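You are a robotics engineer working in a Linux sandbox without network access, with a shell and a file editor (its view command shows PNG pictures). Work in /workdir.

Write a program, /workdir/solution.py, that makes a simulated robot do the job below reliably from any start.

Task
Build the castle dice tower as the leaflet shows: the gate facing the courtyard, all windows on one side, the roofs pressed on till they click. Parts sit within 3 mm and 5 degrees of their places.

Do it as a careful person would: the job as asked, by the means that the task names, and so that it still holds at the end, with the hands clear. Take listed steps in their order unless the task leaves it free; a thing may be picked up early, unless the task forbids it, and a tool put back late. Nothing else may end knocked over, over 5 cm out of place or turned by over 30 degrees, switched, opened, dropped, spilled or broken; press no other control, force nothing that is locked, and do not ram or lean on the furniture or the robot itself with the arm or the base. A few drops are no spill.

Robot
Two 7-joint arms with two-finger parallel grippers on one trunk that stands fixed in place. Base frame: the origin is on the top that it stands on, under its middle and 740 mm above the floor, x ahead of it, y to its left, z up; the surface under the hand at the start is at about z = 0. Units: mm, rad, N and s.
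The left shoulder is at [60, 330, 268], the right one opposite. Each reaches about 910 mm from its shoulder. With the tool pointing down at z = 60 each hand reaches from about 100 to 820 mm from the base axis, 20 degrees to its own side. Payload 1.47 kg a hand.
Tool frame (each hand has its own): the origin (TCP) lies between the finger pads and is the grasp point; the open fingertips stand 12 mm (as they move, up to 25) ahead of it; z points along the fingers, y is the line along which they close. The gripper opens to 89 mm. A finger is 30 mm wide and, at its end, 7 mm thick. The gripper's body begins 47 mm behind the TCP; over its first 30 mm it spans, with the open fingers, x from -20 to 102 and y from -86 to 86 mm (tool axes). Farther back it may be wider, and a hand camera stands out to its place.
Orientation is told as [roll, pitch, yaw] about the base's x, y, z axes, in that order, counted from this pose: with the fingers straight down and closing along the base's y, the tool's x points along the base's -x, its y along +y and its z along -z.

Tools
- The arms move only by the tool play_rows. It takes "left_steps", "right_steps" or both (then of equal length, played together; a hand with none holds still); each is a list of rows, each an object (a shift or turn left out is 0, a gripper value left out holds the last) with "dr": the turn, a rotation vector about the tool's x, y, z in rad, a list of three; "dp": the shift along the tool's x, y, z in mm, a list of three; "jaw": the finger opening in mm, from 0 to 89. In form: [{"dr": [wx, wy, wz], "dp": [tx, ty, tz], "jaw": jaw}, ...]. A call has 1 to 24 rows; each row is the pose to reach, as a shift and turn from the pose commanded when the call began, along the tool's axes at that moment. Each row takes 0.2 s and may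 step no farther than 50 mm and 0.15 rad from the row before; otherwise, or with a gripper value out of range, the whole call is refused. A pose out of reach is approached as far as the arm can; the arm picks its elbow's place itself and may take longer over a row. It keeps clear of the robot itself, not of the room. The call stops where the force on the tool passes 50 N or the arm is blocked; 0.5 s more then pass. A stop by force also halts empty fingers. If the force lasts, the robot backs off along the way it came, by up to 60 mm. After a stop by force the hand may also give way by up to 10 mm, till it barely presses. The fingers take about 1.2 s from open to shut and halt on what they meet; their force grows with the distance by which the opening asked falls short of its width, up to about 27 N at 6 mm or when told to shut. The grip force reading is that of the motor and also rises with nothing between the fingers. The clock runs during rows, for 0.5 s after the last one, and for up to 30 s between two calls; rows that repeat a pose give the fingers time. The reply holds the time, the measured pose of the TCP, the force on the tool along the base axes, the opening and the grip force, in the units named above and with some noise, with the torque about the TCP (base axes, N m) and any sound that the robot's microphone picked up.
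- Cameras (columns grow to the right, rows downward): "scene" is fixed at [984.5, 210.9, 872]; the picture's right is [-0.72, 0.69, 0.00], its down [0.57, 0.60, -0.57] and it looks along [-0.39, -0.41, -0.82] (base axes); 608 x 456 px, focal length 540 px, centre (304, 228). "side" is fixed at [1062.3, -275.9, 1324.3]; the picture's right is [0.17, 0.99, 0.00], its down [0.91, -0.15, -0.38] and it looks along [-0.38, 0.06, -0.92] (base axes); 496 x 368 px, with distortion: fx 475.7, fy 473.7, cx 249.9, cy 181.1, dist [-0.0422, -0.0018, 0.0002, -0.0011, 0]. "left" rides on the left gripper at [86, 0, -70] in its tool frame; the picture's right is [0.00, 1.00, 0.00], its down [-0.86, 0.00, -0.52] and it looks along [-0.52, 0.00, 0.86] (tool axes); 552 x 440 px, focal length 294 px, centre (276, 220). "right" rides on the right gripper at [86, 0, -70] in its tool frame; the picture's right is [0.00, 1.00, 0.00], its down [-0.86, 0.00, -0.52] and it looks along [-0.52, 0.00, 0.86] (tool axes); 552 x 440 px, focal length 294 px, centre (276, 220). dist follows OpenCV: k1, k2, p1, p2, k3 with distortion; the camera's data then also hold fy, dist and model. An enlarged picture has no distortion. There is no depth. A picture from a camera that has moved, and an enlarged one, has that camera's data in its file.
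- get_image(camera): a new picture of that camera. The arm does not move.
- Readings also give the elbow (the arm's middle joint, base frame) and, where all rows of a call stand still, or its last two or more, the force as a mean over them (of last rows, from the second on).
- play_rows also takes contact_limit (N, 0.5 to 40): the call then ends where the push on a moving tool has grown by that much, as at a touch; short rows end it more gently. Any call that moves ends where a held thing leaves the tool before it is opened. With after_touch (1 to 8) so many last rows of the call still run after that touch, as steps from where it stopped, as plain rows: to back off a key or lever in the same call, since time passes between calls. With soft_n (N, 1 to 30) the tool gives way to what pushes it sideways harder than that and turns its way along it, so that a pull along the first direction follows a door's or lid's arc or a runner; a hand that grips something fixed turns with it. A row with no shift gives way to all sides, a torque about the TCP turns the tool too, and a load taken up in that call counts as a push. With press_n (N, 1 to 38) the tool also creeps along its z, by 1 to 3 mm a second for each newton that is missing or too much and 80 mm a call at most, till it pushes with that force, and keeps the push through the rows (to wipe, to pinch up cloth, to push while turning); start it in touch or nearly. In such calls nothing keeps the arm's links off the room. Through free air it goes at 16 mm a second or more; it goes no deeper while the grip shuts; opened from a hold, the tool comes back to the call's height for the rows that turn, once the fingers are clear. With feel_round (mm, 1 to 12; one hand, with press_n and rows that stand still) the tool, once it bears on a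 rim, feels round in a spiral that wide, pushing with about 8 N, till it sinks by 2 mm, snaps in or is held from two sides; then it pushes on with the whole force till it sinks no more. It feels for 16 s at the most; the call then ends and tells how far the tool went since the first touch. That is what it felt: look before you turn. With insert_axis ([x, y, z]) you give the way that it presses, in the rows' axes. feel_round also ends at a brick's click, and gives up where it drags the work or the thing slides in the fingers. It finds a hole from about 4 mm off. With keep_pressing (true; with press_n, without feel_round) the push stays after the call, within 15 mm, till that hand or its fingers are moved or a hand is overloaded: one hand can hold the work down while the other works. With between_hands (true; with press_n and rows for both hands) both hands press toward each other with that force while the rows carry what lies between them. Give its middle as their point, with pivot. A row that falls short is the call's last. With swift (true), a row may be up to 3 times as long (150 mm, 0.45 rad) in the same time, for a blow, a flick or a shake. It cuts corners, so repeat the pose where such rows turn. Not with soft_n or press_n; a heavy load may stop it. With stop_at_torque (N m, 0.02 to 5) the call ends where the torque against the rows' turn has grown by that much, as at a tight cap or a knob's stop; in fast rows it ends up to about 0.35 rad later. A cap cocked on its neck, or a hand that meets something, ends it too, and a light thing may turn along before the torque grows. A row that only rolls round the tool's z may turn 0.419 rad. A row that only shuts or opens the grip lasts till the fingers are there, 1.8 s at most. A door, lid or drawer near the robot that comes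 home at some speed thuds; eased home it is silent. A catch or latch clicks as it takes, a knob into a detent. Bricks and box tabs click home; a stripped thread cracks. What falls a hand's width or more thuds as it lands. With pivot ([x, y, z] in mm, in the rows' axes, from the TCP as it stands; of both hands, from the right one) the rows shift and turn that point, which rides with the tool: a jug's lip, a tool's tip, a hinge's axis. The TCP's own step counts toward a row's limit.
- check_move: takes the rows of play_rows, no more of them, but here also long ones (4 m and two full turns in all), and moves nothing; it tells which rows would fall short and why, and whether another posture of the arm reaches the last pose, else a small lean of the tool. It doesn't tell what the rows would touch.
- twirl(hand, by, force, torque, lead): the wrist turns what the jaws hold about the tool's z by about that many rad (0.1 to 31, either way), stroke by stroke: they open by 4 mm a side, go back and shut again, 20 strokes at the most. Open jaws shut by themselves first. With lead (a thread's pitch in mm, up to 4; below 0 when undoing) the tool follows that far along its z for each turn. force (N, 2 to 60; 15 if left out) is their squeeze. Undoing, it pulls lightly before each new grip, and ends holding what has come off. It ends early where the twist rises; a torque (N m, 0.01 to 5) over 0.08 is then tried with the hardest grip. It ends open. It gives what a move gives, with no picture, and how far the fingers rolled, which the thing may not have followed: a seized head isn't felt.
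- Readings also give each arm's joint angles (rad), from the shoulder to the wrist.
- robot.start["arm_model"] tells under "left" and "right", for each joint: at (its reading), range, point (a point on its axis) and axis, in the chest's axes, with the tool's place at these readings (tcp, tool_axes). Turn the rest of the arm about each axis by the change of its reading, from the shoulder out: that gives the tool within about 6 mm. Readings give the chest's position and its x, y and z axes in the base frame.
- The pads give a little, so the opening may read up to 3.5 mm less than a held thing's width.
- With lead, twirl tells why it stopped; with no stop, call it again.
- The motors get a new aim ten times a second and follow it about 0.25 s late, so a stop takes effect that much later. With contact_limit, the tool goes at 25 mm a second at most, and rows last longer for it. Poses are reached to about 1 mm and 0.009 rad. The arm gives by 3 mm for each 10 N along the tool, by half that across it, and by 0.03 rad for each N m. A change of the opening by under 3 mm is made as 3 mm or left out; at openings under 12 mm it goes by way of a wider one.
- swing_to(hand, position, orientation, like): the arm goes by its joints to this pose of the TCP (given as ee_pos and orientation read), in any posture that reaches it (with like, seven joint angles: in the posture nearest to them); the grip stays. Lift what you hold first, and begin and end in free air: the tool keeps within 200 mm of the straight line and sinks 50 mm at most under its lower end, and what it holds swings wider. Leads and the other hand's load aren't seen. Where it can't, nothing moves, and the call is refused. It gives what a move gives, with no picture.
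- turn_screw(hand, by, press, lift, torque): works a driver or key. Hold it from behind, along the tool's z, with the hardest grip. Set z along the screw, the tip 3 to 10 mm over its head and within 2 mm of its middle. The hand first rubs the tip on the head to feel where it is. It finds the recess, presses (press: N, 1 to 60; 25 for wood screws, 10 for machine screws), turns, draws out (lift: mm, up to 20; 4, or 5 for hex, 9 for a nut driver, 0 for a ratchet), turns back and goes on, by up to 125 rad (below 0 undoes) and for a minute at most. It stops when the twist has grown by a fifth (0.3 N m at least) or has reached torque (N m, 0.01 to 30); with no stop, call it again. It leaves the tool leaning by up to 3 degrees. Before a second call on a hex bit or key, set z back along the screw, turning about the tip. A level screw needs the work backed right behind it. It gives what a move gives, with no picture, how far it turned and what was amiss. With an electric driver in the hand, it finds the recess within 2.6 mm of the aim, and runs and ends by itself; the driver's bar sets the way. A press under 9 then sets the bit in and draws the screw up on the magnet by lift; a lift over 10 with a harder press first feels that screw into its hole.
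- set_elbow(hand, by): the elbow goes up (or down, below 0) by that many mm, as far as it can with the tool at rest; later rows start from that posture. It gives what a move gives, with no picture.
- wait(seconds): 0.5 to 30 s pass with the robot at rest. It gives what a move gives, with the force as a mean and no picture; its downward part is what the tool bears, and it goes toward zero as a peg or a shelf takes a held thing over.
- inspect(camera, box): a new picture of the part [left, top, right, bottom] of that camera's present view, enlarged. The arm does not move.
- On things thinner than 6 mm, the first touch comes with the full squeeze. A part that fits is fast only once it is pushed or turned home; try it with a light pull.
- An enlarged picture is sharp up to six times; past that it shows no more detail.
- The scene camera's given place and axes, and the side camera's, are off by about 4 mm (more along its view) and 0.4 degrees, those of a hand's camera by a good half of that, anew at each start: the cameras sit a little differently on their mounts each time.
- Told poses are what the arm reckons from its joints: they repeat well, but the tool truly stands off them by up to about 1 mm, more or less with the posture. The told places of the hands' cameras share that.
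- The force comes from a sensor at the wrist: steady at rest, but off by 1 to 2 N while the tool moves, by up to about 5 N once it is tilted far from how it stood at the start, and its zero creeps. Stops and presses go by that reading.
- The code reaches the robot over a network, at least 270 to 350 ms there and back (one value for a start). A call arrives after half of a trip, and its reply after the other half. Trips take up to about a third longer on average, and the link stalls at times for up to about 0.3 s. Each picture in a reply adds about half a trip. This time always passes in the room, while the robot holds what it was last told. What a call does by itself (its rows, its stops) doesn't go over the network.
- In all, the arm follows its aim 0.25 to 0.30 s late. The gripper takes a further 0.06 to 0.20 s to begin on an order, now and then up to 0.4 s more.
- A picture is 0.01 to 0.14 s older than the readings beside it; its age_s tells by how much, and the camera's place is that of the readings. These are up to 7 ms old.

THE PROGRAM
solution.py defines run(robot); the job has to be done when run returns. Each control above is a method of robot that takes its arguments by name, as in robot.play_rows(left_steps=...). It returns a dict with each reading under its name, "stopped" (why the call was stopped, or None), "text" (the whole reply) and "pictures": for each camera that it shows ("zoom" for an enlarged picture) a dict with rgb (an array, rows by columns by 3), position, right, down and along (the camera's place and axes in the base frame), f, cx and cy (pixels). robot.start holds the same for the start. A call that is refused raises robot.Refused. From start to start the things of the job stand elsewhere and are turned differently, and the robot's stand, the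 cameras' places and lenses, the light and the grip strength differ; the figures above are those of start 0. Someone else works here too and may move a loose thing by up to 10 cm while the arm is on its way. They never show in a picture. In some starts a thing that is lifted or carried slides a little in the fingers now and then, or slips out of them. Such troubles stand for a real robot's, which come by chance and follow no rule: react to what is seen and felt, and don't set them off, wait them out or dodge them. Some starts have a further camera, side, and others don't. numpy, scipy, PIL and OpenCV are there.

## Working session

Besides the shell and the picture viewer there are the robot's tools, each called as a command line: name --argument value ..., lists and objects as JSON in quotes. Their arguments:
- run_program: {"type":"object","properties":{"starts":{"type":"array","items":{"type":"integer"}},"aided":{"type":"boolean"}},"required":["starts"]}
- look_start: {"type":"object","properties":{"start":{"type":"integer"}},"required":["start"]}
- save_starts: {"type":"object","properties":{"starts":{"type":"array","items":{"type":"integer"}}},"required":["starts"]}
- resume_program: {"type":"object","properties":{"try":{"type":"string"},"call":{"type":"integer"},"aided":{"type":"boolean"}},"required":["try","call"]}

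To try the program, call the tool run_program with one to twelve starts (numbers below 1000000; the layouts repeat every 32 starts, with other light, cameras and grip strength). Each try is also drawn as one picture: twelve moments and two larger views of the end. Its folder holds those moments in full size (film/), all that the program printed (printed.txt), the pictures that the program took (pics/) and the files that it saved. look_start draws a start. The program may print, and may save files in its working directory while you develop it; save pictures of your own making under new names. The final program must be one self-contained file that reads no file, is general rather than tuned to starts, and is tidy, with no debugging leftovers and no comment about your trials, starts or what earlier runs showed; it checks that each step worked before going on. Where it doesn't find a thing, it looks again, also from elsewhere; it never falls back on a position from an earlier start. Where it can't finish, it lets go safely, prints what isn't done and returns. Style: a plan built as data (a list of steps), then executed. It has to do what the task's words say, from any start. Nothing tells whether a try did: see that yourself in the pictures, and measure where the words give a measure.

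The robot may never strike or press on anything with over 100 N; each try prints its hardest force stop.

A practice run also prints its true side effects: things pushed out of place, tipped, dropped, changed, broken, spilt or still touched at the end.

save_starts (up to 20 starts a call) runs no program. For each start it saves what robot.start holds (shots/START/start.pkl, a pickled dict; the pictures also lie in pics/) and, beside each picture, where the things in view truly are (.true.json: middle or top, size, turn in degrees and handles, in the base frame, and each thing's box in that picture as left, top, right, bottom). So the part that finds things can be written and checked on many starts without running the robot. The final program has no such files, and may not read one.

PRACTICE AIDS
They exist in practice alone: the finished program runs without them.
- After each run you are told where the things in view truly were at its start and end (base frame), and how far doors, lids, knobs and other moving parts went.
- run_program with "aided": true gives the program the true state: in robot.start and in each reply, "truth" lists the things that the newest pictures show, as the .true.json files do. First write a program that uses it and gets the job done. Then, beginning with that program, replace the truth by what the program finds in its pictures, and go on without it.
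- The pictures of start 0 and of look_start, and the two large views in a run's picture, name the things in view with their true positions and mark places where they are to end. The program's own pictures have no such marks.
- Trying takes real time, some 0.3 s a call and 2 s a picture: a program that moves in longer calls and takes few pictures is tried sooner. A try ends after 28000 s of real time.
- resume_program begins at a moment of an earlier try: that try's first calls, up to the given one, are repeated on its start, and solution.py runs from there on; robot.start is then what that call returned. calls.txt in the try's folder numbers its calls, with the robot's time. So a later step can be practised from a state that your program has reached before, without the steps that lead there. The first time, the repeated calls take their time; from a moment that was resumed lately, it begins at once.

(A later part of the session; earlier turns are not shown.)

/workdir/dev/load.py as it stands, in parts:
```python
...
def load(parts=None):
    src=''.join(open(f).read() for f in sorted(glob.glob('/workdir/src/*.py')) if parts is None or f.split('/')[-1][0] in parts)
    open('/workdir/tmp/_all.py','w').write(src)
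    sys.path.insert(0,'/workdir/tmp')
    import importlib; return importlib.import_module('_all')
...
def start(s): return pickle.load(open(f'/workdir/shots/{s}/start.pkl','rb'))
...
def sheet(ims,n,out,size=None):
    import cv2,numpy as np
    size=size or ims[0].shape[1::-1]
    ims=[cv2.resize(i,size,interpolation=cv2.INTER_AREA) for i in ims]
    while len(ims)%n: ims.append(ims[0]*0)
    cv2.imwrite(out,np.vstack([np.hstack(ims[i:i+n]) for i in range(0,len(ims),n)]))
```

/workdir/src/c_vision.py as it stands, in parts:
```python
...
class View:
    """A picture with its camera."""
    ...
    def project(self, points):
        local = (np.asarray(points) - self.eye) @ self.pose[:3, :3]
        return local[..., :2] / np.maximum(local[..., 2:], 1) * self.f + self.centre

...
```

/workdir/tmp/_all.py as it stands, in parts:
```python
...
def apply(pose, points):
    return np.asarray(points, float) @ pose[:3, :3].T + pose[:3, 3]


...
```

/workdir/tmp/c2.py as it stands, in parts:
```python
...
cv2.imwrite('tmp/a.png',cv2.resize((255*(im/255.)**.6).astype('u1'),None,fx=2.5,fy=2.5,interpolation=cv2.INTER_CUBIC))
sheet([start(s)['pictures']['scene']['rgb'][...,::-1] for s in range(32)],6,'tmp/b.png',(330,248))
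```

View /workdir/start0/pics/000_scene.png

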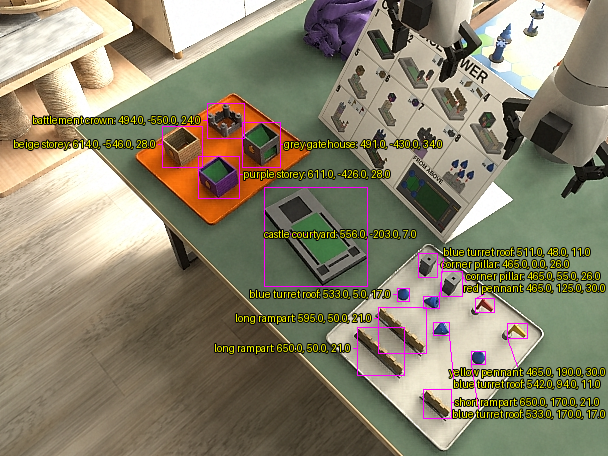

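View /workdir/tmp/a.png

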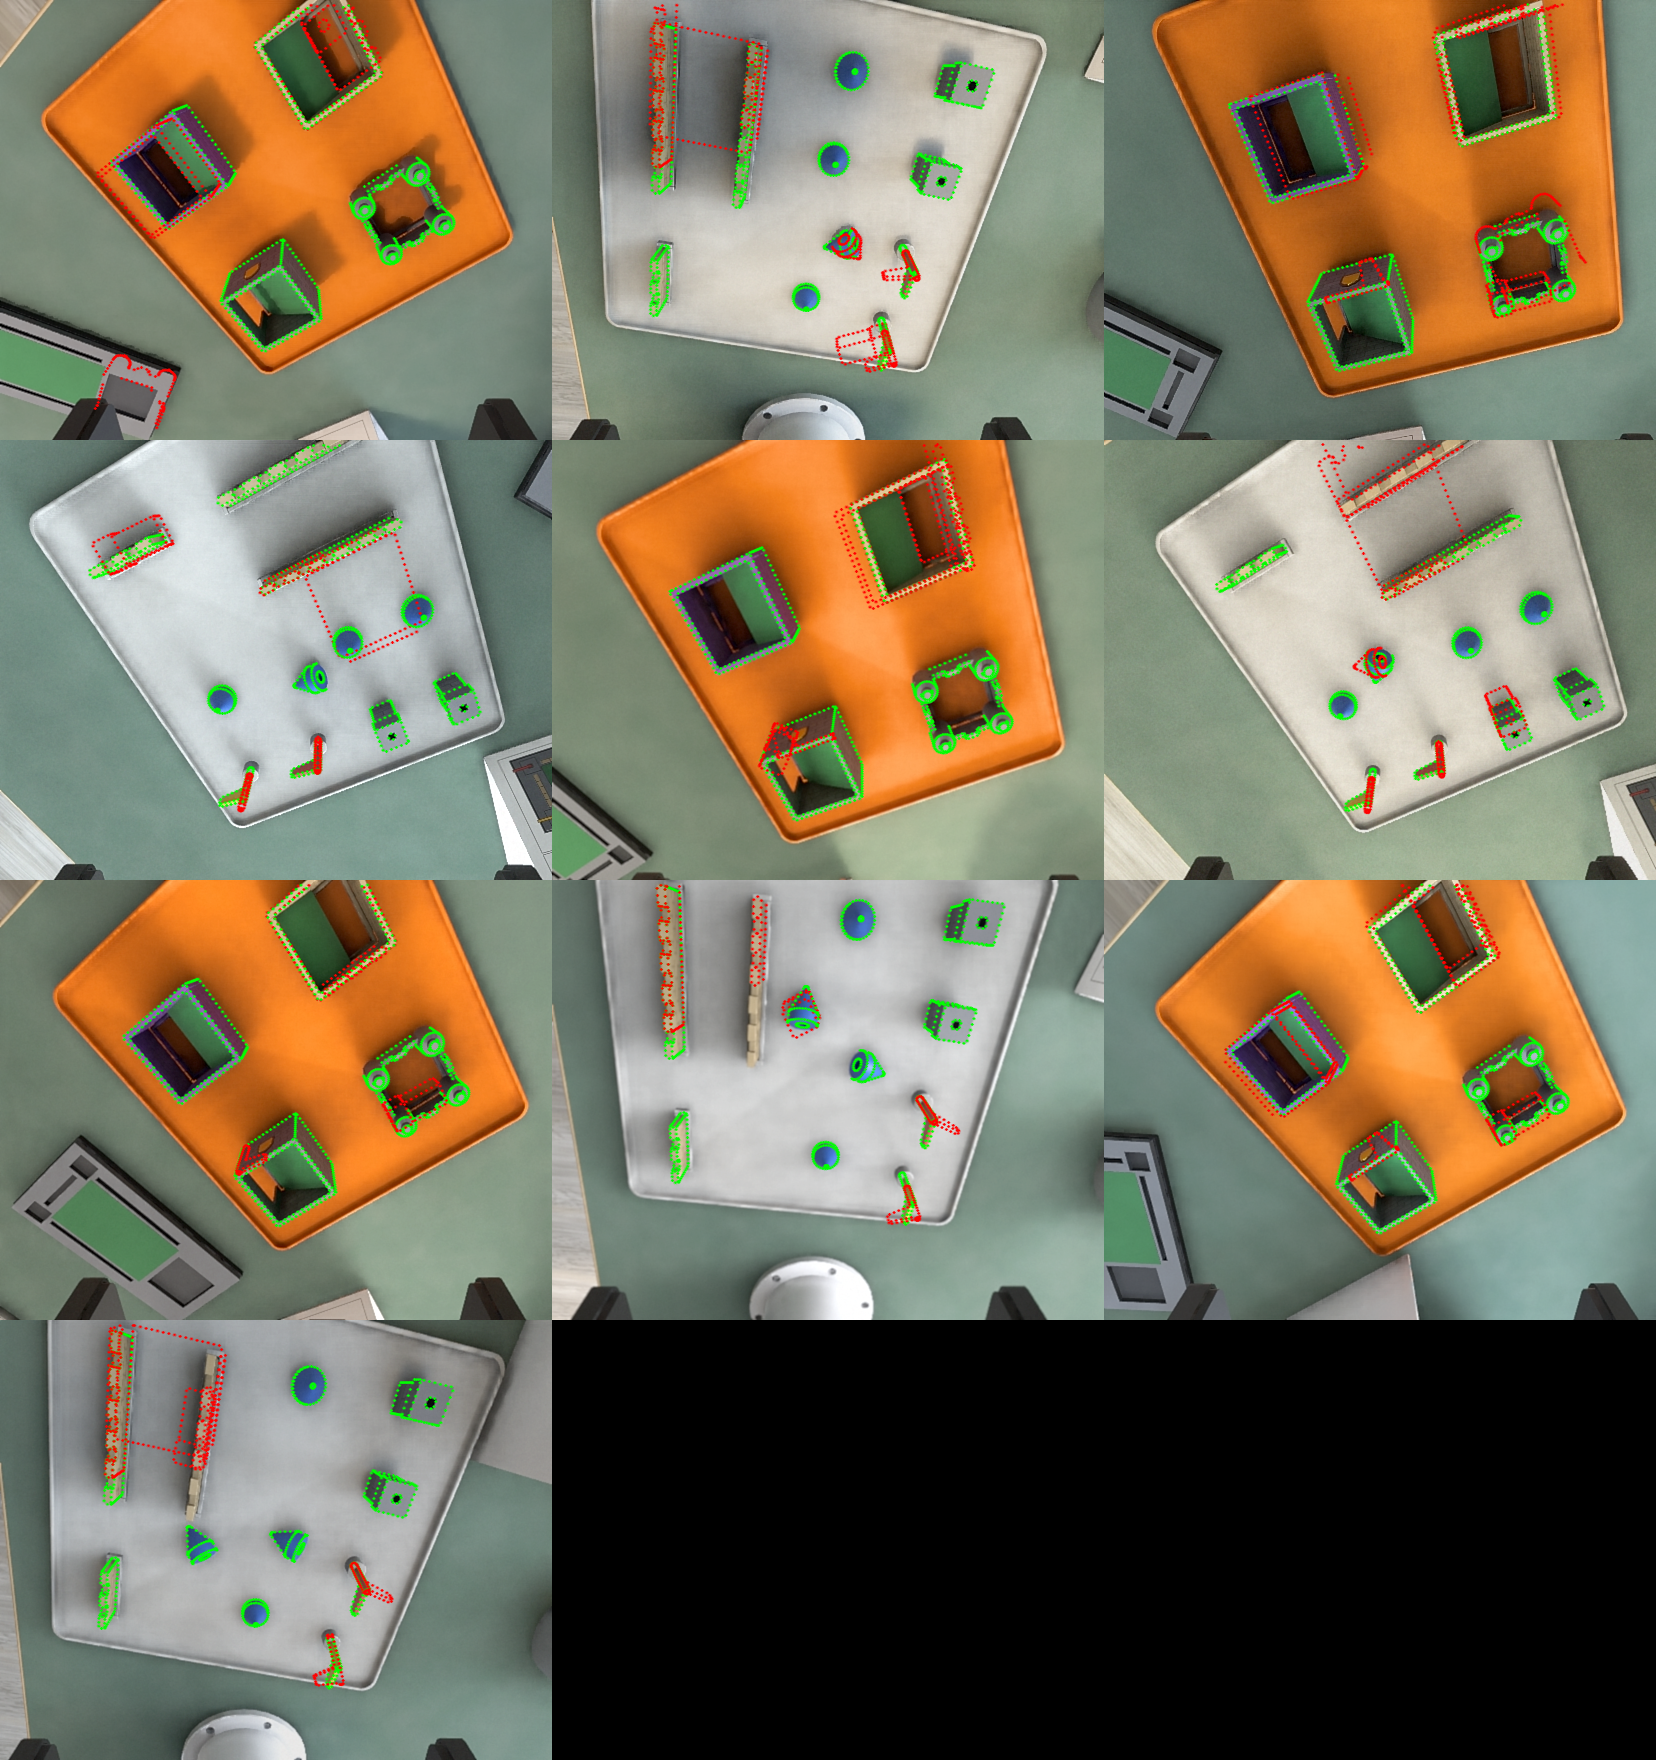

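```bash
cd /workdir && cat tmp/leaf.py tmp/t2.py; cat runs/010_start0/printed.txt | cut -c1-260 | head -120
```

```text
import json,numpy as np
from scipy.optimize import least_squares
c=json.load(open('runs/005_start2/pics/001_zoom.json'))
P=np.array(c['position']);M=np.array([c['right'],c['down'],c['along']])
def proj(X): q=(X-P)@M.T; return np.c_[q[:,0]/q[:,2]*c['f']+c['cx'],q[:,1]/q[:,2]*c['f']+c['cy']]
def pts(x):
    x0,y0,a,w,l,t,b=x
    u=np.array([-np.sin(a),np.cos(a),0]);n=np.array([np.cos(a),np.sin(a),0]);v=-n*np.sin(t)+np.array([0,0,np.cos(t)])
    o=np.array([x0,y0,0])
    return np.array([o-u*w/2+v*l,o+u*w/2+v*l,o+u*w/2,o-u*w/2,o-u*w/2-n*b])
obs=np.array([(40,113),(436,7),(533,283),(181,448),(82,360)])
r=least_squares(lambda x:(proj(pts(x))-obs).ravel(),[370,-200,0,320,240,.4,100])
print(r.x,r.fun,pts(r.x))
import pickle
d=pickle.load(open('shots/0/start.pkl','rb'))
for h in('left','right'):
    m=d['arm_model'][h]; p=np.array(m['point']); print(np.linalg.norm(np.diff(np.r_[p,[m['tcp']]],axis=0),axis=1))
import sys; sys.path.insert(0,'dev')
from load import *
import numpy as np, cv2
from numpy.linalg import inv,norm
M=load('abc'); np.set_printoptions(precision=2,suppress=True,linewidth=200)
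a=np.radians(31.15)
MOUNT=np.eye(4); MOUNT[:3,:3]=np.array([[0,1,0],[-np.cos(a),0,-np.sin(a)],[-np.sin(a),0,np.cos(a)]]).T; MOUNT[:3,3]=(86,0,-70.5)
d,X=pickle.load(open('tmp/fing.pkl','rb'))
ims=[];out={}
for s in range(32):
    st=start(s); V=[M.View(st['pictures']['scene'])]; row=[]
    for i,h in enumerate(('left','right')):
        c=M.calibrate(st['pictures'][h],st[h+'_opening'],MOUNT)
        row+=[round(c.quality,2),(M.to_vector(inv(c.pose)@MOUNT)-X[2*s+i])[:3]]
        tool=M.frame(st[h+'_ee_pos'],*st[h+'_orientation'][::-1])@M.DOWN
        V.append(M.View(st['pictures'][h],tool@c.pose))
    c=[t for t in truth(s) if 'court' in t['name']][0]
    t0=time.time(); f=M.find_leaflet(V,c['centre'])
    print(s,*row,f.pose[:2,3],round(np.degrees(M.heading(f.pose))),round(f.quality,2),round(time.time()-t0,1))
    ims.append(draw(V[0],[(M.SHAPES['leaflet'],f.pose)])); out[s]=(f.pose,[v.pose for v in V])
sheet(ims,6,'tmp/a.png',(330,248)); pickle.dump(out,open('tmp/leaf.pkl','wb'))
swing left [300 400 300] [ True] [-0.28 -0.81  0.    2.49  0.    1.46  1.29] err [-0.1 -0.2  0.4] [-0.002   0.     -0.0032] None 5.2 [-0.278, -0.806, -0.005, 2.491, -0.002, 1.459, 1.288]
===== pillar
swing right [465.   0. 119.] [ True] [0.68 0.3  0.   1.99 0.   0.85 0.68] err [ 0.7  -0.1   0.25] [ 0.002  -0.004  -0.0016] None 9.8 [0.681, 0.3, 0.003, 1.986, -0.002, 0.85, 0.688]
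court [ 556. -203.    0.] 81.0
swing right [ 607.3 -127.1  113.7] [ True] [ 0.36  0.57  0.    1.58 -0.03  1.09  0.54] err [ 0.88  0.11 -0.18] [-0.      0.0003 -0.0011] None 18.8 [0.361, 0.569, 0.003, 1.573, -0.031, 1.094, 0.536]
   above t 21.9 d [2.07 1.73 7.95] rot [-3.35  4.48  0.05] F [0.1, -0.2, -0.2] [0.1, -0.25, -0.11] M [0.03, 0.02, 0.0] 20.2 []
   touch t 25.7 d [-1.31 -1.65 -5.08] rot [-3.37  4.36  0.05] F [0.9, 0.1, 0.6] None M [0.0, -0.06, 0.0] 20.2 ["stopped in row 14 (right hand): the force on the tool changed by as much as was asked; the commanded pose now lies on the row's line, as far along a
   slide t 27.8 d [-0.91 -1.35 -5.18] rot [-3.46  4.49  0.05] F [-0.4, -0.5, 2.4] [-1.05, -0.95, 3.49] M [-0.01, 0.03, -0.01] 20.2 []
   upright t 30.6 d [-0.43 -0.57 -6.05] rot [-0.17  0.03  0.03] F [0.2, -0.4, 3.0] [-0.29, -0.55, 3.85] M [-0.07, 0.07, 0.0] 20.2 []
   open t 31.9 d [-1.03 -0.47 -7.65] rot [-0.17  0.03  0.03] F [0.1, -0.1, -0.2] [0.07, -0.12, 0.56] M [0.01, 0.01, 0.0] 29.9 []
   up t 33.8 d [-1.03 -0.97 -7.65] rot [ 0.21  0.2  -0.03] F [-0.1, -0.1, -0.2] [-0.2, -0.19, 0.02] M [0.02, -0.01, 0.01] 29.9 []
===== pillar
swing right [465.  55. 119.] [ True] [0.76 0.41 0.   1.82 0.   0.91 0.76] err [-0.3   0.4   0.05] [0.     0.     0.0004] None 35.3 [0.745, 0.412, 0.017, 1.824, -0.01, 0.908, 0.768]
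court [ 556. -203.    0.] 81.0
swing right [ 535.2 -115.8  113.7] [ True] [ 0.43  0.37  0.    1.88 -0.02  0.99  0.6 ] err [-0.01  1.34  0.02] [-0.0003 -0.0017  0.0039] None 44.9 [0.44, 0.37, -0.007, 1.883, -0.021, 0.984, 0.6]
   above t 48.9 d [2.59 1.67 7.75] rot [-3.35  4.47  0.16] F [0.2, -0.4, -0.3] [0.14, -0.16, -0.22] M [0.06, 0.03, 0.0] 20.2 []
   touch t 51.5 d [-1.5  -1.42  0.32] rot [-3.37  4.36  0.16] F [0.2, -0.3, -0.1] None M [0.04, -0.03, 0.0] 20.2 ["stopped in row 9 (right hand): the force on the tool changed by as much as was asked; the commanded pose now lies on the row's line, as far along
   slide t 53.6 d [-0.5  -0.22 -4.88] rot [-3.15  4.27  0.09] F [2.0, 1.8, 0.6] [1.75, 1.36, 0.21] M [0.1, -0.09, -0.03] 20.2 []
   upright t 56.6 d [-0.01 -0.03 -6.15] rot [0.08 0.16 0.09] F [1.0, 2.5, 4.2] [0.95, 1.96, 3.74] M [0.21, -0.11, 0.0] 20.2 []
   open t 58.6 d [-0.21 -0.33 -6.25] rot [ 0.28 -0.04  0.03] F [0.2, -0.1, -0.2] [0.28, 0.19, -0.06] M [0.01, 0.03, 0.0] 29.9 []
   up t 60.2 d [-0.81 -0.83 -8.75] rot [0.05 0.34 0.03] F [0.1, -0.1, -0.3] [-0.32, -0.08, -0.01] M [0.03, 0.01, 0.01] 29.9 []
===== long
swing right [595.   50.  106.5] [ True] [ 0.62  0.76  0.    1.29  0.    1.09 -0.95] err [0.5  0.2  0.36] [ 0.002   0.003  -0.0012] None 63.0 [0.593, 0.768, 0.033, 1.281, -0.023, 1.094, -0.941]
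court [ 556. -203.    0.] 81.0
swing right [ 593.4 -190.6  101.4] [ True] [ 0.27  0.39  0.    1.93 -0.08  0.77 -1.09] err [ 0.17 -0.21  0.37] [-0.0032  0.0044  0.0007] None 72.5 [0.257, 0.387, 0.017, 1.929, -0.087, 0.778, -1.084]
   above t 75.6 d [-0.03 -0.63  7.86] rot [-2.29 -3.47  0.16] F [0.0, -0.2, 0.1] [0.0, -0.13, 0.07] M [0.03, 0.0, 0.01] 4.7 []
   touch t 77.9 d [ 2.23 -2.9   2.77] rot [-2.29 -3.47  0.05] F [0.1, -0.3, 0.7] None M [0.06, 0.01, 0.0] 4.7 ["stopped in row 7 (right hand): the force on the tool changed by as much as was asked; the commanded pose now lies on the row's line, as far along as
   slide t 80.0 d [ 1.73 -1.6   2.37] rot [-2.1  -3.73 -0.07] F [0.7, -1.2, 2.4] [0.18, -1.4, 2.86] M [0.12, -0.01, -0.02] 4.7 []
   slide t 82.1 d [ 0.13 -0.1  -1.83] rot [-2.29 -3.46 -0.06] F [-1.2, -0.7, -0.1] [0.12, -0.6, 0.38] M [-0.01, 0.04, -0.03] 4.7 []
   slide t 84.2 d [-0.07 -0.1  -3.53] rot [-2.1  -3.72 -0.13] F [0.0, -2.3, 2.7] [-0.5, -2.06, 2.32] M [0.04, -0.04, -0.03] 5.0 []
   upright t 87.1 d [ 0.27 -0.13 -5.04] rot [0.24 0.08 0.05] F [-1.5, -2.1, 4.5] [-1.18, -1.95, 3.82] M [-0.02, 0.06, -0.03] 5.0 []
   open t 89.0 d [ 0.17 -0.13 -5.14] rot [ 0.23 -0.04  0.05] F [-0.2, -0.2, 0.0] [0.05, -0.45, 0.08] M [0.03, -0.02, 0.01] 14.8 []
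   up t 90.7 d [ 0.27  0.97 -6.64] rot [ 0.23 -0.04  0.05] F [-0.1, -0.1, -0.2] [-0.3, -0.17, 0.23] M [0.01, -0.02, 0.0] 14.8 []
===== gate
swing right [ 491.  -430.   127.6] [ True] [-0.23  0.05  0.    2.29  0.    0.8  -0.26] err [ 0.4   0.6  -0.07] [ 0.0001 -0.002   0.0057] None 93.5 [-0.187, 0.051, -0.04, 2.293, 0.003, 0.798, -0.269]
court [ 556. -203.    0.] 81.0
swing right [ 546.2 -266.   122.5] [ True] [ 0.14  0.23  0.    2.07 -0.03  0.89  0.32] err [-0.04 -1.47 -0.3 ] [ 0.0016 -0.0022 -0.001 ] None 104.7 [0.119, 0.227, 0.019, 2.072, -0.035, 0.885, 0.318]
   above t 108.7 d [ 0.61 -0.09  7.63] rot [-1.57  2.16 -0.06] F [-0.1, -0.1, -0.5] [-0.12, 0.0, -0.52] M [0.01, -0.01, 0.0] 56.2 []
   touch t 111.3 d [-1.23 -1.73  0.5 ] rot [-1.57  2.16 -0.06] F [0.2, -0.3, 0.4] None M [0.02, 0.0, 0.0] 56.2 ["stopped in row 9 (right hand): the force on the tool changed by as much as was asked; the commanded pose now lies on the row's line, as far along a
   slide t 113.4 d [-0.63 -0.33 -3.5 ] rot [-1.57  2.16 -0.06] F [0.1, 0.2, -0.3] [0.24, 0.13, -0.24] M [0.01, -0.01, 0.01] 56.2 []
   upright t 116.3 d [ 0.11 -0.49 -5.37] rot [-0.09 -0.22  0.03] F [-0.4, 1.2, 3.5] [-0.53, 1.14, 3.57] M [0.05, -0.07, -0.02] 56.2 []
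   open t 118.1 d [-0.09 -0.59 -5.47] rot [-0.02 -0.11  0.03] F [-0.2, -0.1, 0.1] [-0.16, -0.05, 0.16] M [0.02, -0.03, 0.01] 65.9 []
   up t 119.8 d [-0.99 -0.89 -6.57] rot [-0.1   0.13  0.03] F [-0.2, 0.2, 0.1] [-0.44, -0.05, 0.3] M [-0.03, -0.03, 0.01] 65.9 []
===== beige
swing right [ 614.  -546.   115.6] [ True] [-0.37  0.53  0.    1.65  0.    0.96 -0.41] err [0.5  1.7  0.63] [-0.002  -0.0001 -0.0003] None 122.5 [-0.354, 0.527, -0.017, 1.649, 0.009, 0.963, -0.408]
court [ 556. -203.    0.] 81.0
swing right [ 545.8 -266.4  164.5] [ True] [ 0.14  0.17  0.    2.02 -0.03  1.    0.31] err [-0.26  0.48 -0.31] [0.0024 0.0028 0.001 ] None 133.4 [0.126, 0.168, 0.014, 2.016, -0.026, 1.004, 0.311]
   above t 136.6 d [ 0.21 -0.49  8.73] rot [-1.53  2.45  0.06] F [-0.2, -0.3, -0.6] [-0.23, -0.1, -0.55] M [0.04, -0.03, 0.01] 56.2 []
   touch t 139.7 d [-1.25 -1.78 -0.01] rot [-1.41  2.43  0.06] F [0.5, 0.6, 0.8] None M [0.06, -0.07, 0.02] 56.2 ["stopped in row 11 (right hand): the force on the tool changed by as much as was asked; the commanded pose now lies on the row's line, as far alon
   slide t 141.8 d [-0.65 -0.88 -3.61] rot [-1.37  2.36  0.  ] F [-0.3, 0.2, 1.8] [-0.01, 0.23, 0.65] M [0.05, -0.08, 0.01] 56.2 []
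   upright t 144.8 d [-0.79 -0.49 -5.57] rot [-0.23  0.04  0.03] F [-1.2, 0.5, 4.8] [-0.32, 0.89, 3.82] M [0.15, 0.0, -0.01] 56.2 []
   open t 146.7 d [-0.99 -0.59 -5.67] rot [0.   0.   0.03] F [-0.1, 0.1, 0.1] [-0.03, 0.21, 0.22] M [-0.02, -0.01, 0.0] 65.9 []
   up t 148.4 d [-1.39 -0.69 -7.27] rot [-0.41 -0.05  0.03] F [-0.1, 0.1, -0.2] [-0.44, 0.1, 0.32] M [-0.02, -0.01, 0.01] 65.9 []
===== purple
swing right [ 611.  -426.   115.6] [ True] [-0.17  0.42  0.    1.82  0.    0.9  -0.21] err [ 0.5  -1.   -0.17] [ 0.0018  0.0051 -0.0023] None 150.1 [-0.166, 0.422, -0.009, 1.815, 0.007, 0.909, -0.211]
court [ 556. -203.    0.] 81.0
swing right [ 545.8 -266.4  206.5] [ True] [ 0.14  0.12  0.    1.95 -0.03  1.11  0.31] err [-0.06  0.68  0.69] [-0.0001  0.0001  0.0061] None 159.9 [0.063, 0.12, 0.082, 1.951, -0.037, 1.115, 0.312]
   above t 163.0 d [0.71 0.81 7.83] rot [-1.55  2.28 -0.17] F [-0.2, 0.1, -0.6] [-0.17, 0.12, -0.58] M [-0.01, -0.03, 0.01] 56.2 []
   touch t 166.0 d [-1.35 -1.58 -0.31] rot [-1.55  2.28 -0.17] F [0.2, 0.4, -0.1] None M [-0.02, -0.07, 0.01] 56.2 ["stopped in row 11 (right hand): the force on the tool changed by as much as was asked; the commanded pose now lies on the row's line, as far al
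   slide t 168.1 d [-0.25 -0.98 -3.81] rot [-1.47  2.04 -0.23] F [-0.4, -0.2, 2.8] [-0.26, -0.17, 1.6] M [0.08, -0.11, 0.01] 56.2 []
   upright t 171.0 d [-0.39 -0.89 -5.37] rot [-0.18 -0.03  0.2 ] F [0.6, 0.3, 2.7] [0.48, 0.3, 2.7] M [-0.04, -0.08, 0.02] 56.2 []
   open t 172.5 d [-0.89 -1.19 -7.87] rot [0.1  0.27 0.2 ] F [-0.1, 0.4, -0.2] [-0.05, 0.39, 0.5] M [-0.06, -0.02, 0.01] 65.9 []
   up t 174.2 d [-0.39 -0.29 -7.97] rot [-0.3   0.28  0.2 ] F [-0.2, 0.2, 0.0] [-0.72, 0.05, 0.25] M [-0.03, -0.03, 0.01] 65.9 []
===== crown
swing right [ 494.  -550.    94.6] [ True] [-0.47  0.24  0.    2.15  0.    0.75 -0.5 ] err [ 0.3   1.   -0.27] [-0.0019 -0.0021 -0.0003] None 177.1 [-0.445, 0.239, -0.021, 2.157, 0.007, 0.742, -0.506]
court [ 556. -203.    0.] 81.0
swing right [ 544.9 -267.   227.5] [ True] [ 0.14  0.1   0.    1.92 -0.03  1.17  0.31] err [-0.32  0.29  0.16] [-0.0001  0.0001 -0.0019] None 188.2 [0.105, 0.098, 0.037, 1.915, -0.028, 1.173, 0.311]
   above t 191.4 d [-0.49 -0.99  7.93] rot [-1.55  2.28 -0.05] F [-0.1, 0.2, -0.4] [0.01, 0.12, -0.48] M [-0.03, -0.03, 0.01] 56.2 []
   touch t 194.1 d [-2.21 -1.47  0.76] rot [-1.67  2.3  -0.05] F [0.2, 0.5, 0.2] None M [-0.04, -0.05, 0.01] 56.2 ["stopped in row 9 (right hand): the force on the tool changed by as much as was asked; the commanded pose now lies on the row's line, as far alon
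   slide t 196.2 d [-1.11 -0.77 -2.64] rot [-1.48  1.98 -0.06] F [-0.4, 0.0, 3.0] [-0.21, 0.07, 1.1] M [0.03, -0.13, 0.01] 56.2 []
   slide t 198.3 d [-0.21  0.13 -2.84] rot [-1.43  1.97 -0.06] F [-0.4, -0.1, 3.5] [-0.33, -0.14, 3.14] M [0.06, -0.14, 0.01] 56.2 []
   slide t 200.4 d [ 0.99  0.73 -2.84] rot [-1.46  2.15 -0.06] F [-0.5, -0.2, 2.6] [-0.44, -0.06, 2.65] M [0.06, -0.12, 0.01] 56.2 []
   slide t 202.5 d [ 1.89  1.43 -2.84] rot [-1.46  2.15 -0.06] F [-0.4, 0.0, 2.7] [-0.46, 0.04, 2.67] M [0.04, -0.11, 0.01] 56.2 []
   upright t 205.3 d [ 0.71  1.31 -4.37] rot [-0.26  0.21 -0.03] F [-1.8, -0.5, 3.6] [-1.7, -0.59, 3.46] M [0.0, 0.09, 0.0] 56.2 []
   open t 207.3 d [ 0.51  1.31 -4.47] rot [-0.26  0.21 -0.03] F [-0.2, -0.1, -0.2] [-0.2, 0.03, 0.06] M [0.0, -0.03, 0.01] 65.9 []
   up t 209.0 d [ 1.41  1.81 -5.77] rot [-0.26  0.16 -0.03] F [-0.1, 0.0, -0.2] [-0.48, -0.06, 0.15] M [-0.01, -0.01, 0.01] 65.9 []
===== roof
swing right [533.    5.   90.9] [ True] [0.62 0.52 0.   1.75 0.   0.88 0.62] err [-0.1   0.   -0.34] [-0.003   0.003  -0.0004] None 210.8 [0.616, 0.52, 0.002, 1.74, -0.002, 0.885, 0.618]
court [ 556. -203.    0.] 81.0
swing right [ 527.7 -241.   257.9] [ True] [ 0.19  0.    0.    1.95 -0.    1.19  0.35] err [0.8  1.04 0.06] [-0.0003 -0.002   0.0015] None 221.9 [0.337, 0.005, -0.148, 1.948, 0.002, 1.187, 0.344]
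   above t 225.9 d [-0.1   1.04  7.86] rot [-0.02 -0.11  0.09] F [-0.2, 0.3, -0.1] [-0.25, 0.19, -0.01] M [-0.04, -0.04, 0.01] 20.9 []
   touch t 229.8 d [ 0.2   0.74 -5.24] rot [-0.02 -0.11  0.09] F [-0.1, 0.3, 1.0] None M [-0.05, 0.0, 0.0] 20.9 ["stopped in row 15 (right hand): the force on the tool changed by as much as was asked; the commanded pose now lies on the row's line, as far along
   press8 t 232.3 d [ 1.3   0.84 -5.44] rot [ 0.17 -0.38  0.2 ] F [-2.7, 0.2, 8.3] [-2.41, 0.15, 7.38] M [-0.02, 0.05, 0.01] 20.9 []
   press16 t 234.8 d [ 1.9   1.44 -6.74] rot [ 0.19 -0.61  0.2 ] F [-4.0, 0.4, 14.6] [-4.19, 0.22, 14.35] M [-0.05, 0.07, 0.01] 20.9 []
   press28 t 237.3 d [  3.9    1.34 -19.84] rot [ 0.13 -1.01  0.09] F [-5.9, -0.2, 27.4] [-4.51, 0.04, 20.99] M [-0.16, 0.21, -0.04] 20.9 ['heard: snap']
   open t 239.2 d [  3.6    1.34 -19.64] rot [ 0.14 -0.95 -0.03] F [-0.2, 0.8, 0.9] [-0.46, 0.6, 0.98] M [0.01, 0.03, -0.01] 30.2 []
   up t 240.8 d [  1.4   -0.46 -36.94] rot [ 0.13 -0.25 -0.03] F [-0.1, -0.1, 0.0] [-0.28, -0.06, 0.42] M [0.0, -0.02, 0.01] 30.2 []
===== red
swing right [465.  125.  124.5] [ True] [ 0.84  0.57  0.    1.56  0.    1.01 -0.73] err [ 0.4  -0.9  -0.14] [ 0.001  -0.     -0.0022] None 244.0 [0.819, 0.565, 0.03, 1.566, -0.017, 1.011, -0.717]
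court [ 556. -203.    0.] 81.0
swing right [ 604.2 -128.6  157.5] [ True] [ 0.35  0.43  0.    1.67  0.    1.04 -1.06] err [-0.03 -0.77  0.36] [-0.0033 -0.0015  0.0019] None 254.0 [0.342, 0.431, 0.014, 1.674, -0.01, 1.037, -1.054]
   above t 257.3 d [-0.53 -0.07  8.26] rot [-0.19 -0.09  0.11] F [0.1, 0.4, 0.2] [-0.01, 0.31, 0.29] M [-0.06, 0.02, 0.0] 4.7 []
   touch t 260.3 d [ 0.47  0.23 -0.14] rot [-0.17  0.03  0.11] F [-0.5, 0.0, 0.8] None M [-0.02, -0.03, 0.0] 4.7 ["stopped in row 11 (right hand): the force on the tool changed by as much as was asked; the commanded pose now lies on the row's line, as far alon
   deep t 261.8 d [ 0.97  0.33 -0.14] rot [-0.17  0.03  0.11] F [-0.3, 0.0, 1.1] None M [-0.01, 0.0, 0.01] 4.7 ["stopped in row 3 (right hand): the force on the tool changed by as much as was asked; the commanded pose now lies on the row's line, as far along a
   open t 263.3 d [-0.53  0.33  0.06] rot [-0.17  0.03  0.11] F [-0.2, 0.1, 0.2] [-0.18, 0.01, 0.43] M [-0.02, -0.02, 0.01] 14.8 ['heard: thud']
   up t 264.9 d [ 0.27 -0.17 -0.54] rot [-0.17  0.03  0.11] F [-0.1, -0.1, 0.3] [-0.33, 0.05, 0.66] M [0.01, -0.02, 0.0] 14.8 []
swing right [ 400 -500  350] [ True] [-0.46 -0.33  0.    2.02 -0.    1.45 -0.46] err [-0.2  0.3 -0.3] [ 0.002  -0.003  -0.0046] None 267.1 [-0.471, -0.332, 0.003, 2.028, 0.005, 1.445, -0.463]
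```

```bash
cd /workdir && cat > tmp/l2.py <<'E'
import sys; sys.path.insert(0,'dev')
from load import *
import numpy as np, cv2
M=load('abc')
L=pickle.load(open('tmp/leaf.pkl','rb'))
ims=[]
for s in range(32):
    st=start(s); pose,_=L[s]; v=M.View(st['pictures']['scene'])
    u,h=np.meshgrid(np.linspace(-215,215,430),np.linspace(270,-4,274))
    P=M.apply(pose,np.stack([-.5*h,u,.866*h],-1))
    im=cv2.remap(v.rgb[...,::-1].copy(),v.project(P).astype('f4'),None,cv2.INTER_CUBIC)
    cv2.putText(im,str(s),(3,20),0,.7,(0,0,255),2); ims.append(im)
sheet(ims[:16],4,'tmp/a.png'); sheet(ims[16:],4,'tmp/b.png')
E
OMP_NUM_THREADS=1 python tmp/l2.py; ls runs/005_start2/pics runs/004_start2/pics runs/002_start1/pics
```

```text
runs/002_start1/pics:
000_left.json
000_left.png
000_right.json
000_right.png
000_scene.json
000_scene.png
000_side.json
000_side.png

runs/004_start2/pics:
000_left.json
000_left.png
000_right.json
000_right.png
000_scene.json
000_scene.png
000_side.json
000_side.png
001_zoom.json
001_zoom.png

runs/005_start2/pics:
000_left.json
000_left.png
000_right.json
000_right.png
000_scene.json
000_scene.png
000_side.json
000_side.png
001_zoom.json
001_zoom.png
002_zoom.json
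002_zoom.png
003_zoom.json
003_zoom.png
004_zoom.json
004_zoom.png
005_zoom.json
005_zoom.png
006_zoom.json
006_zoom.png
007_zoom.json
007_zoom.png
008_zoom.json
008_zoom.png
009_zoom.json
009_zoom.png
010_zoom.json
010_zoom.png
011_zoom.json
011_zoom.png
013_zoom.json
013_zoom.png
014_zoom.json
014_zoom.png
015_zoom.json
015_zoom.png
016_zoom.json
016_zoom.png
017_zoom.json
017_zoom.png
018_zoom.json
018_zoom.png
```

View /workdir/tmp/a.png

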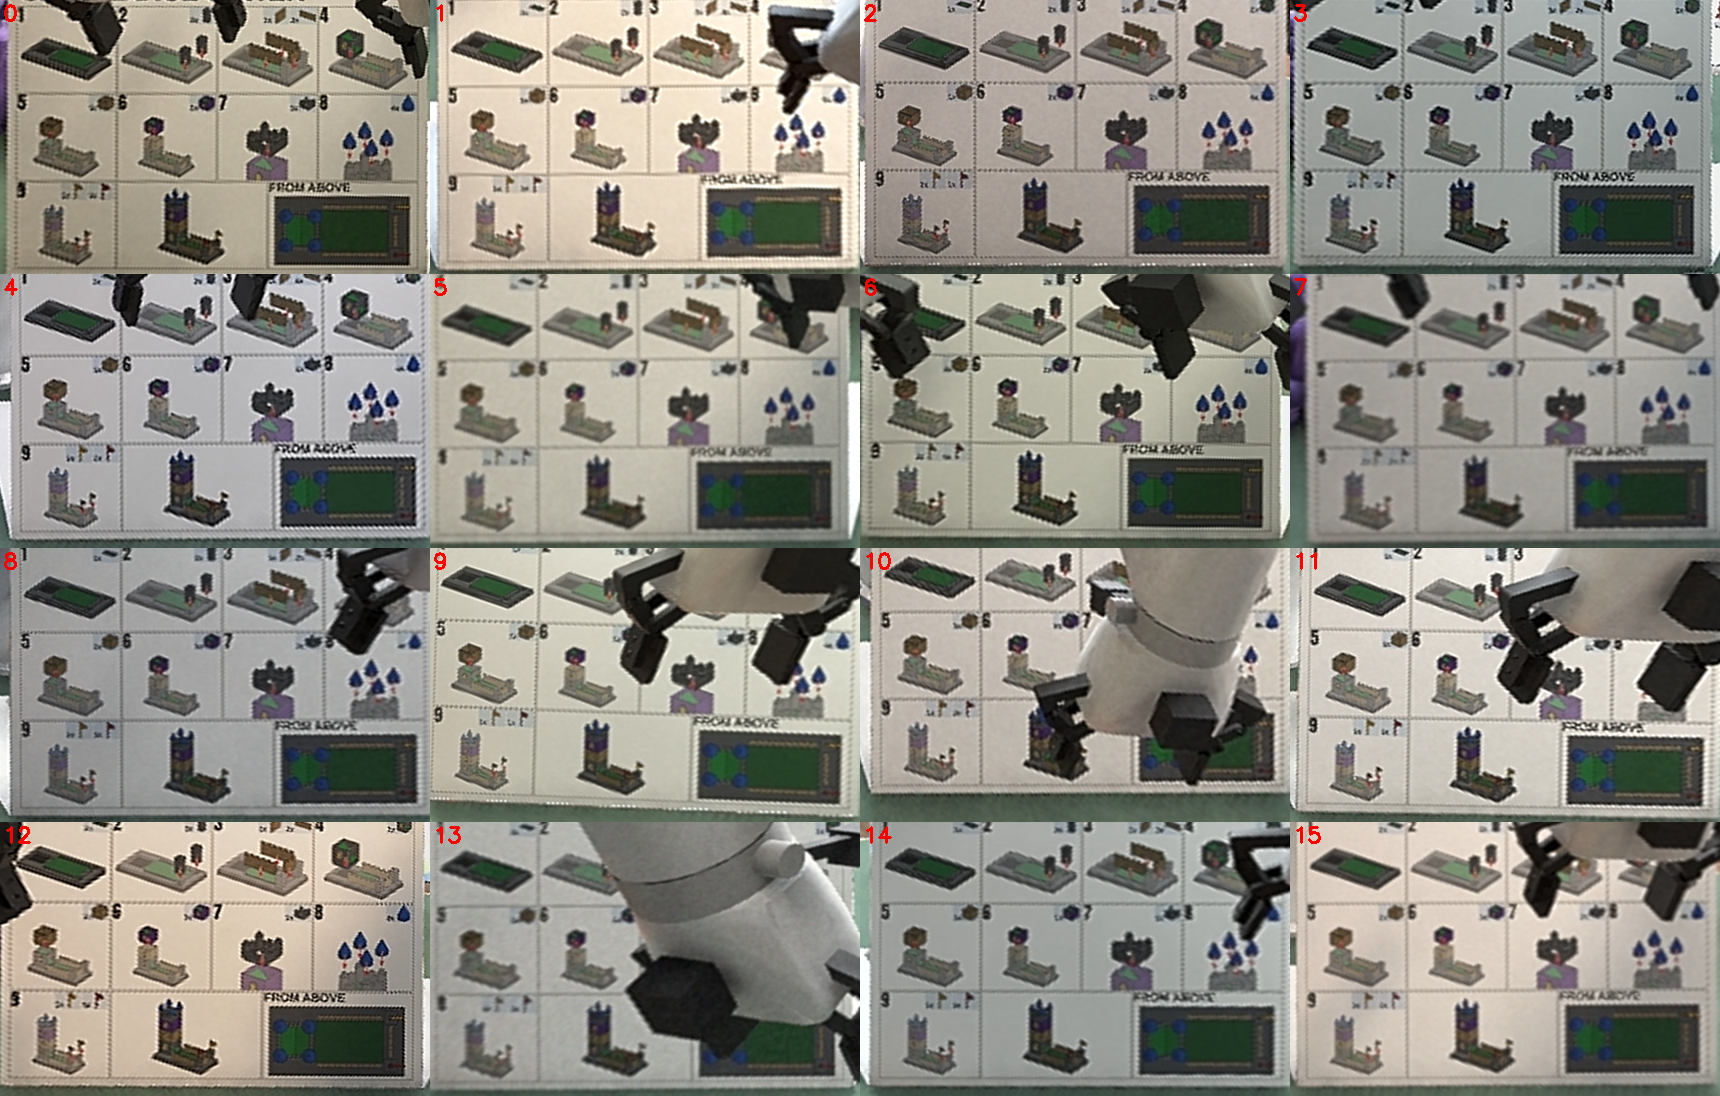

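View /workdir/tmp/b.png

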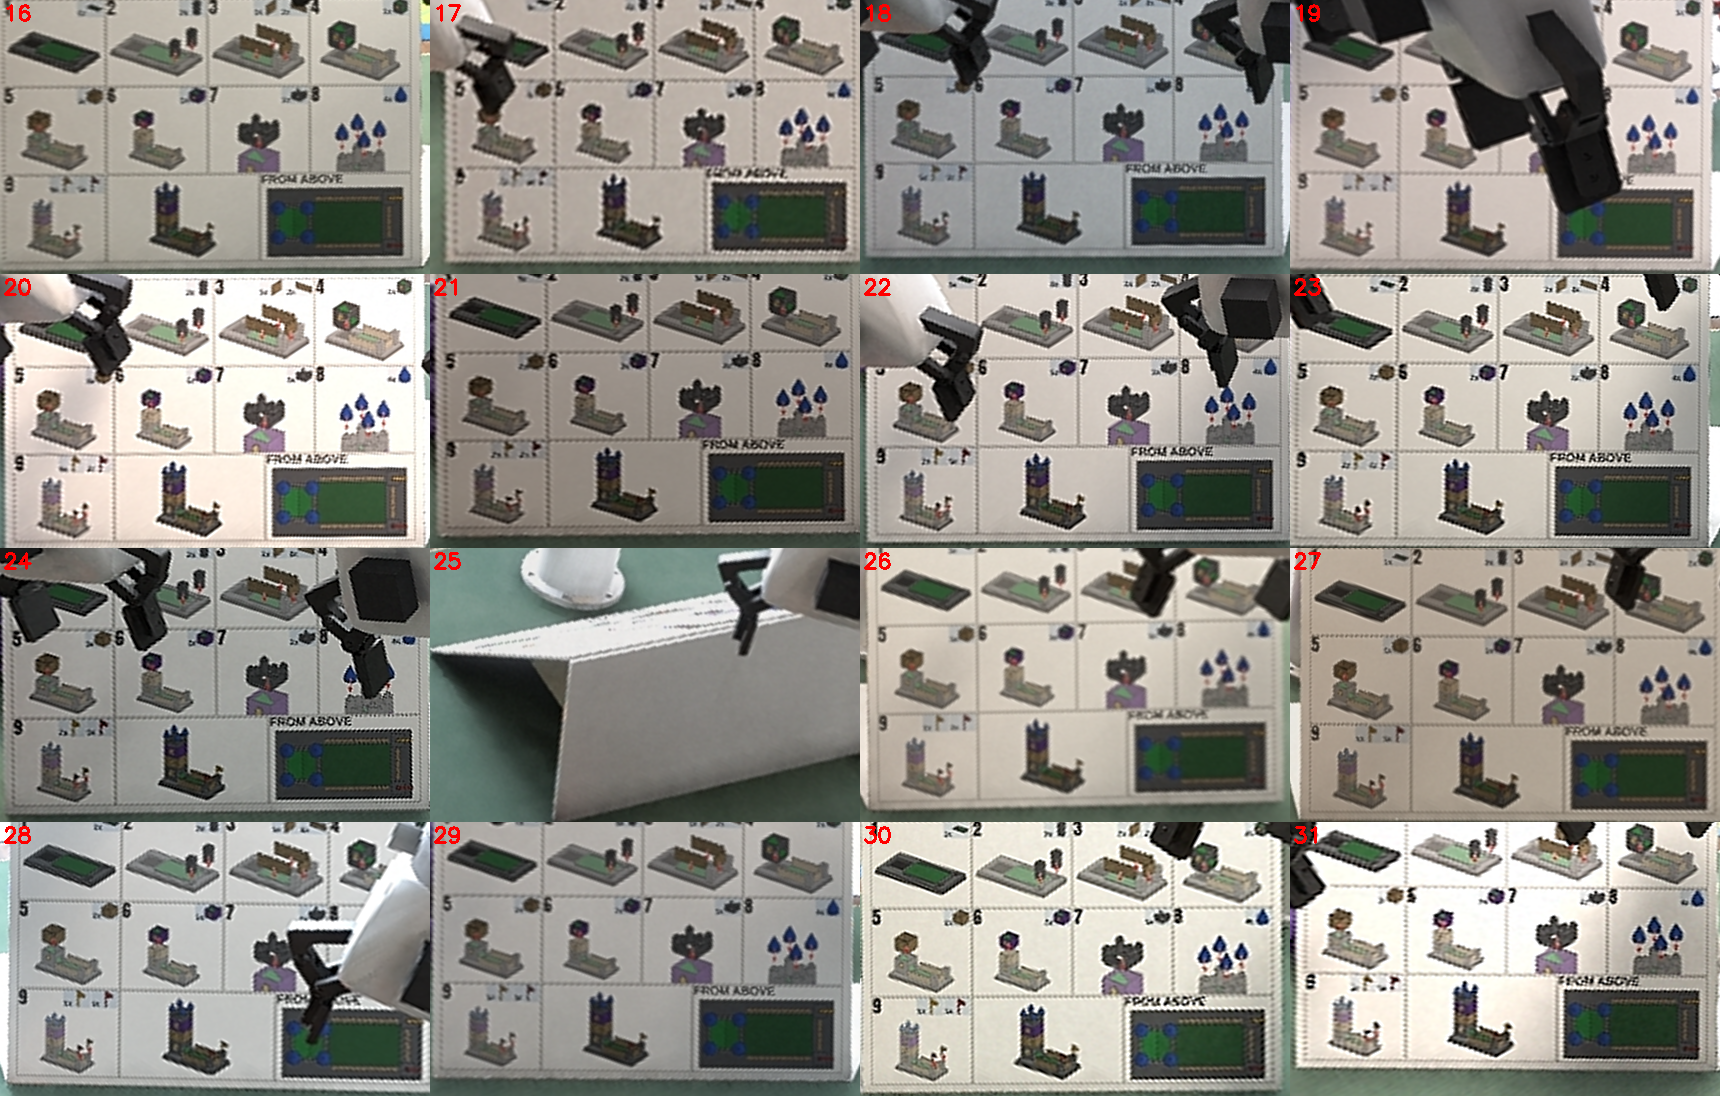

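```bash
cd /workdir && cat tmp/mm.py; ls shots/25/pics runs/012_start25/pics; python - <<'E'
import cv2,glob,numpy as np
fs=sorted(glob.glob('shots/25/pics/*.png'))+sorted(glob.glob('runs/012_start25/pics/00[1-9]*.png'))
ims=[cv2.resize(cv2.imread(f),(560,430)) for f in fs][:9]
while len(ims)%3: ims.append(ims[0]*0)
cv2.imwrite('tmp/a.png',np.vstack([np.hstack(ims[i:i+3]) for i in range(0,len(ims),3)])); print(fs)
E
```

```text
import sys,cv2,numpy as np
out=sys.argv[1]; n=int(sys.argv[2]); fs=sys.argv[3:]
ims=[cv2.imread(f) for f in fs]
h,w=ims[0].shape[:2]
ims=[cv2.resize(i,(w,h)) for i in ims]
for i,f in zip(ims,fs): cv2.putText(i,f.split('/')[-1][:-4],(5,20),0,.6,(0,0,255),2)
while len(ims)%n: ims.append(ims[0]*0)
cv2.imwrite(out,np.vstack([np.hstack(ims[i:i+n]) for i in range(0,len(ims),n)]))
runs/012_start25/pics:
000_left.json
000_left.png
000_right.json
000_right.png
000_scene.json
000_scene.png
000_side.json
000_side.png
005_right.json
005_right.png
006_zoom.json
006_zoom.png
010_right.json
010_right.png
011_zoom.json
011_zoom.png
016_left.json
016_left.png
017_zoom.json
017_zoom.png

shots/25/pics:
000_left.json
000_left.png
000_left.true.json
000_right.json
000_right.png
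000_right.true.json
000_scene.json
000_scene.png
000_scene.true.json
000_side.json
000_side.png
000_side.true.json
['shots/25/pics/000_left.png', 'shots/25/pics/000_right.png', 'shots/25/pics/000_scene.png', 'shots/25/pics/000_side.png', 'runs/012_start25/pics/005_right.png', 'runs/012_start25/pics/006_zoom.png']
```

View /workdir/tmp/a.png

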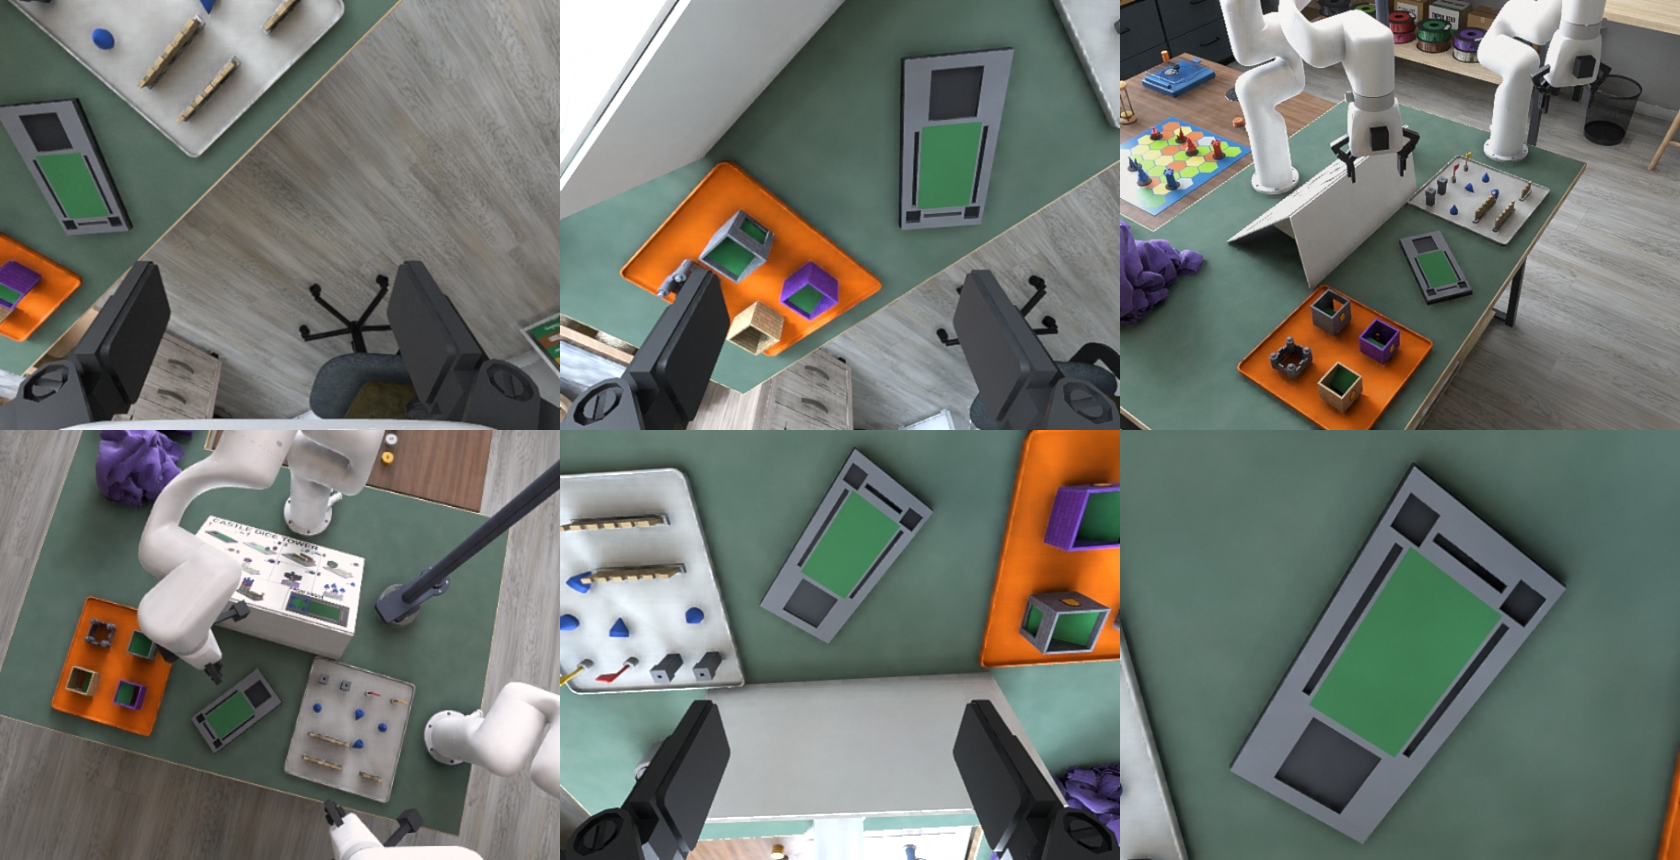

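```bash
cd /workdir && python - <<'E'
import cv2
a=cv2.imread('shots/25/pics/000_scene.png'); print(a.shape)
b=cv2.imread('shots/25/pics/000_side.png'); print(b.shape)
import numpy as np
A=cv2.resize(a[120:330,90:350],None,fx=3.5,fy=3.5,interpolation=cv2.INTER_CUBIC)
B=cv2.resize(b[50:260,120:380],None,fx=3.5,fy=3.5,interpolation=cv2.INTER_CUBIC)
cv2.imwrite('tmp/a.png',np.hstack([A,B]))
E
```

```text
(456, 608, 3)
(368, 496, 3)
```

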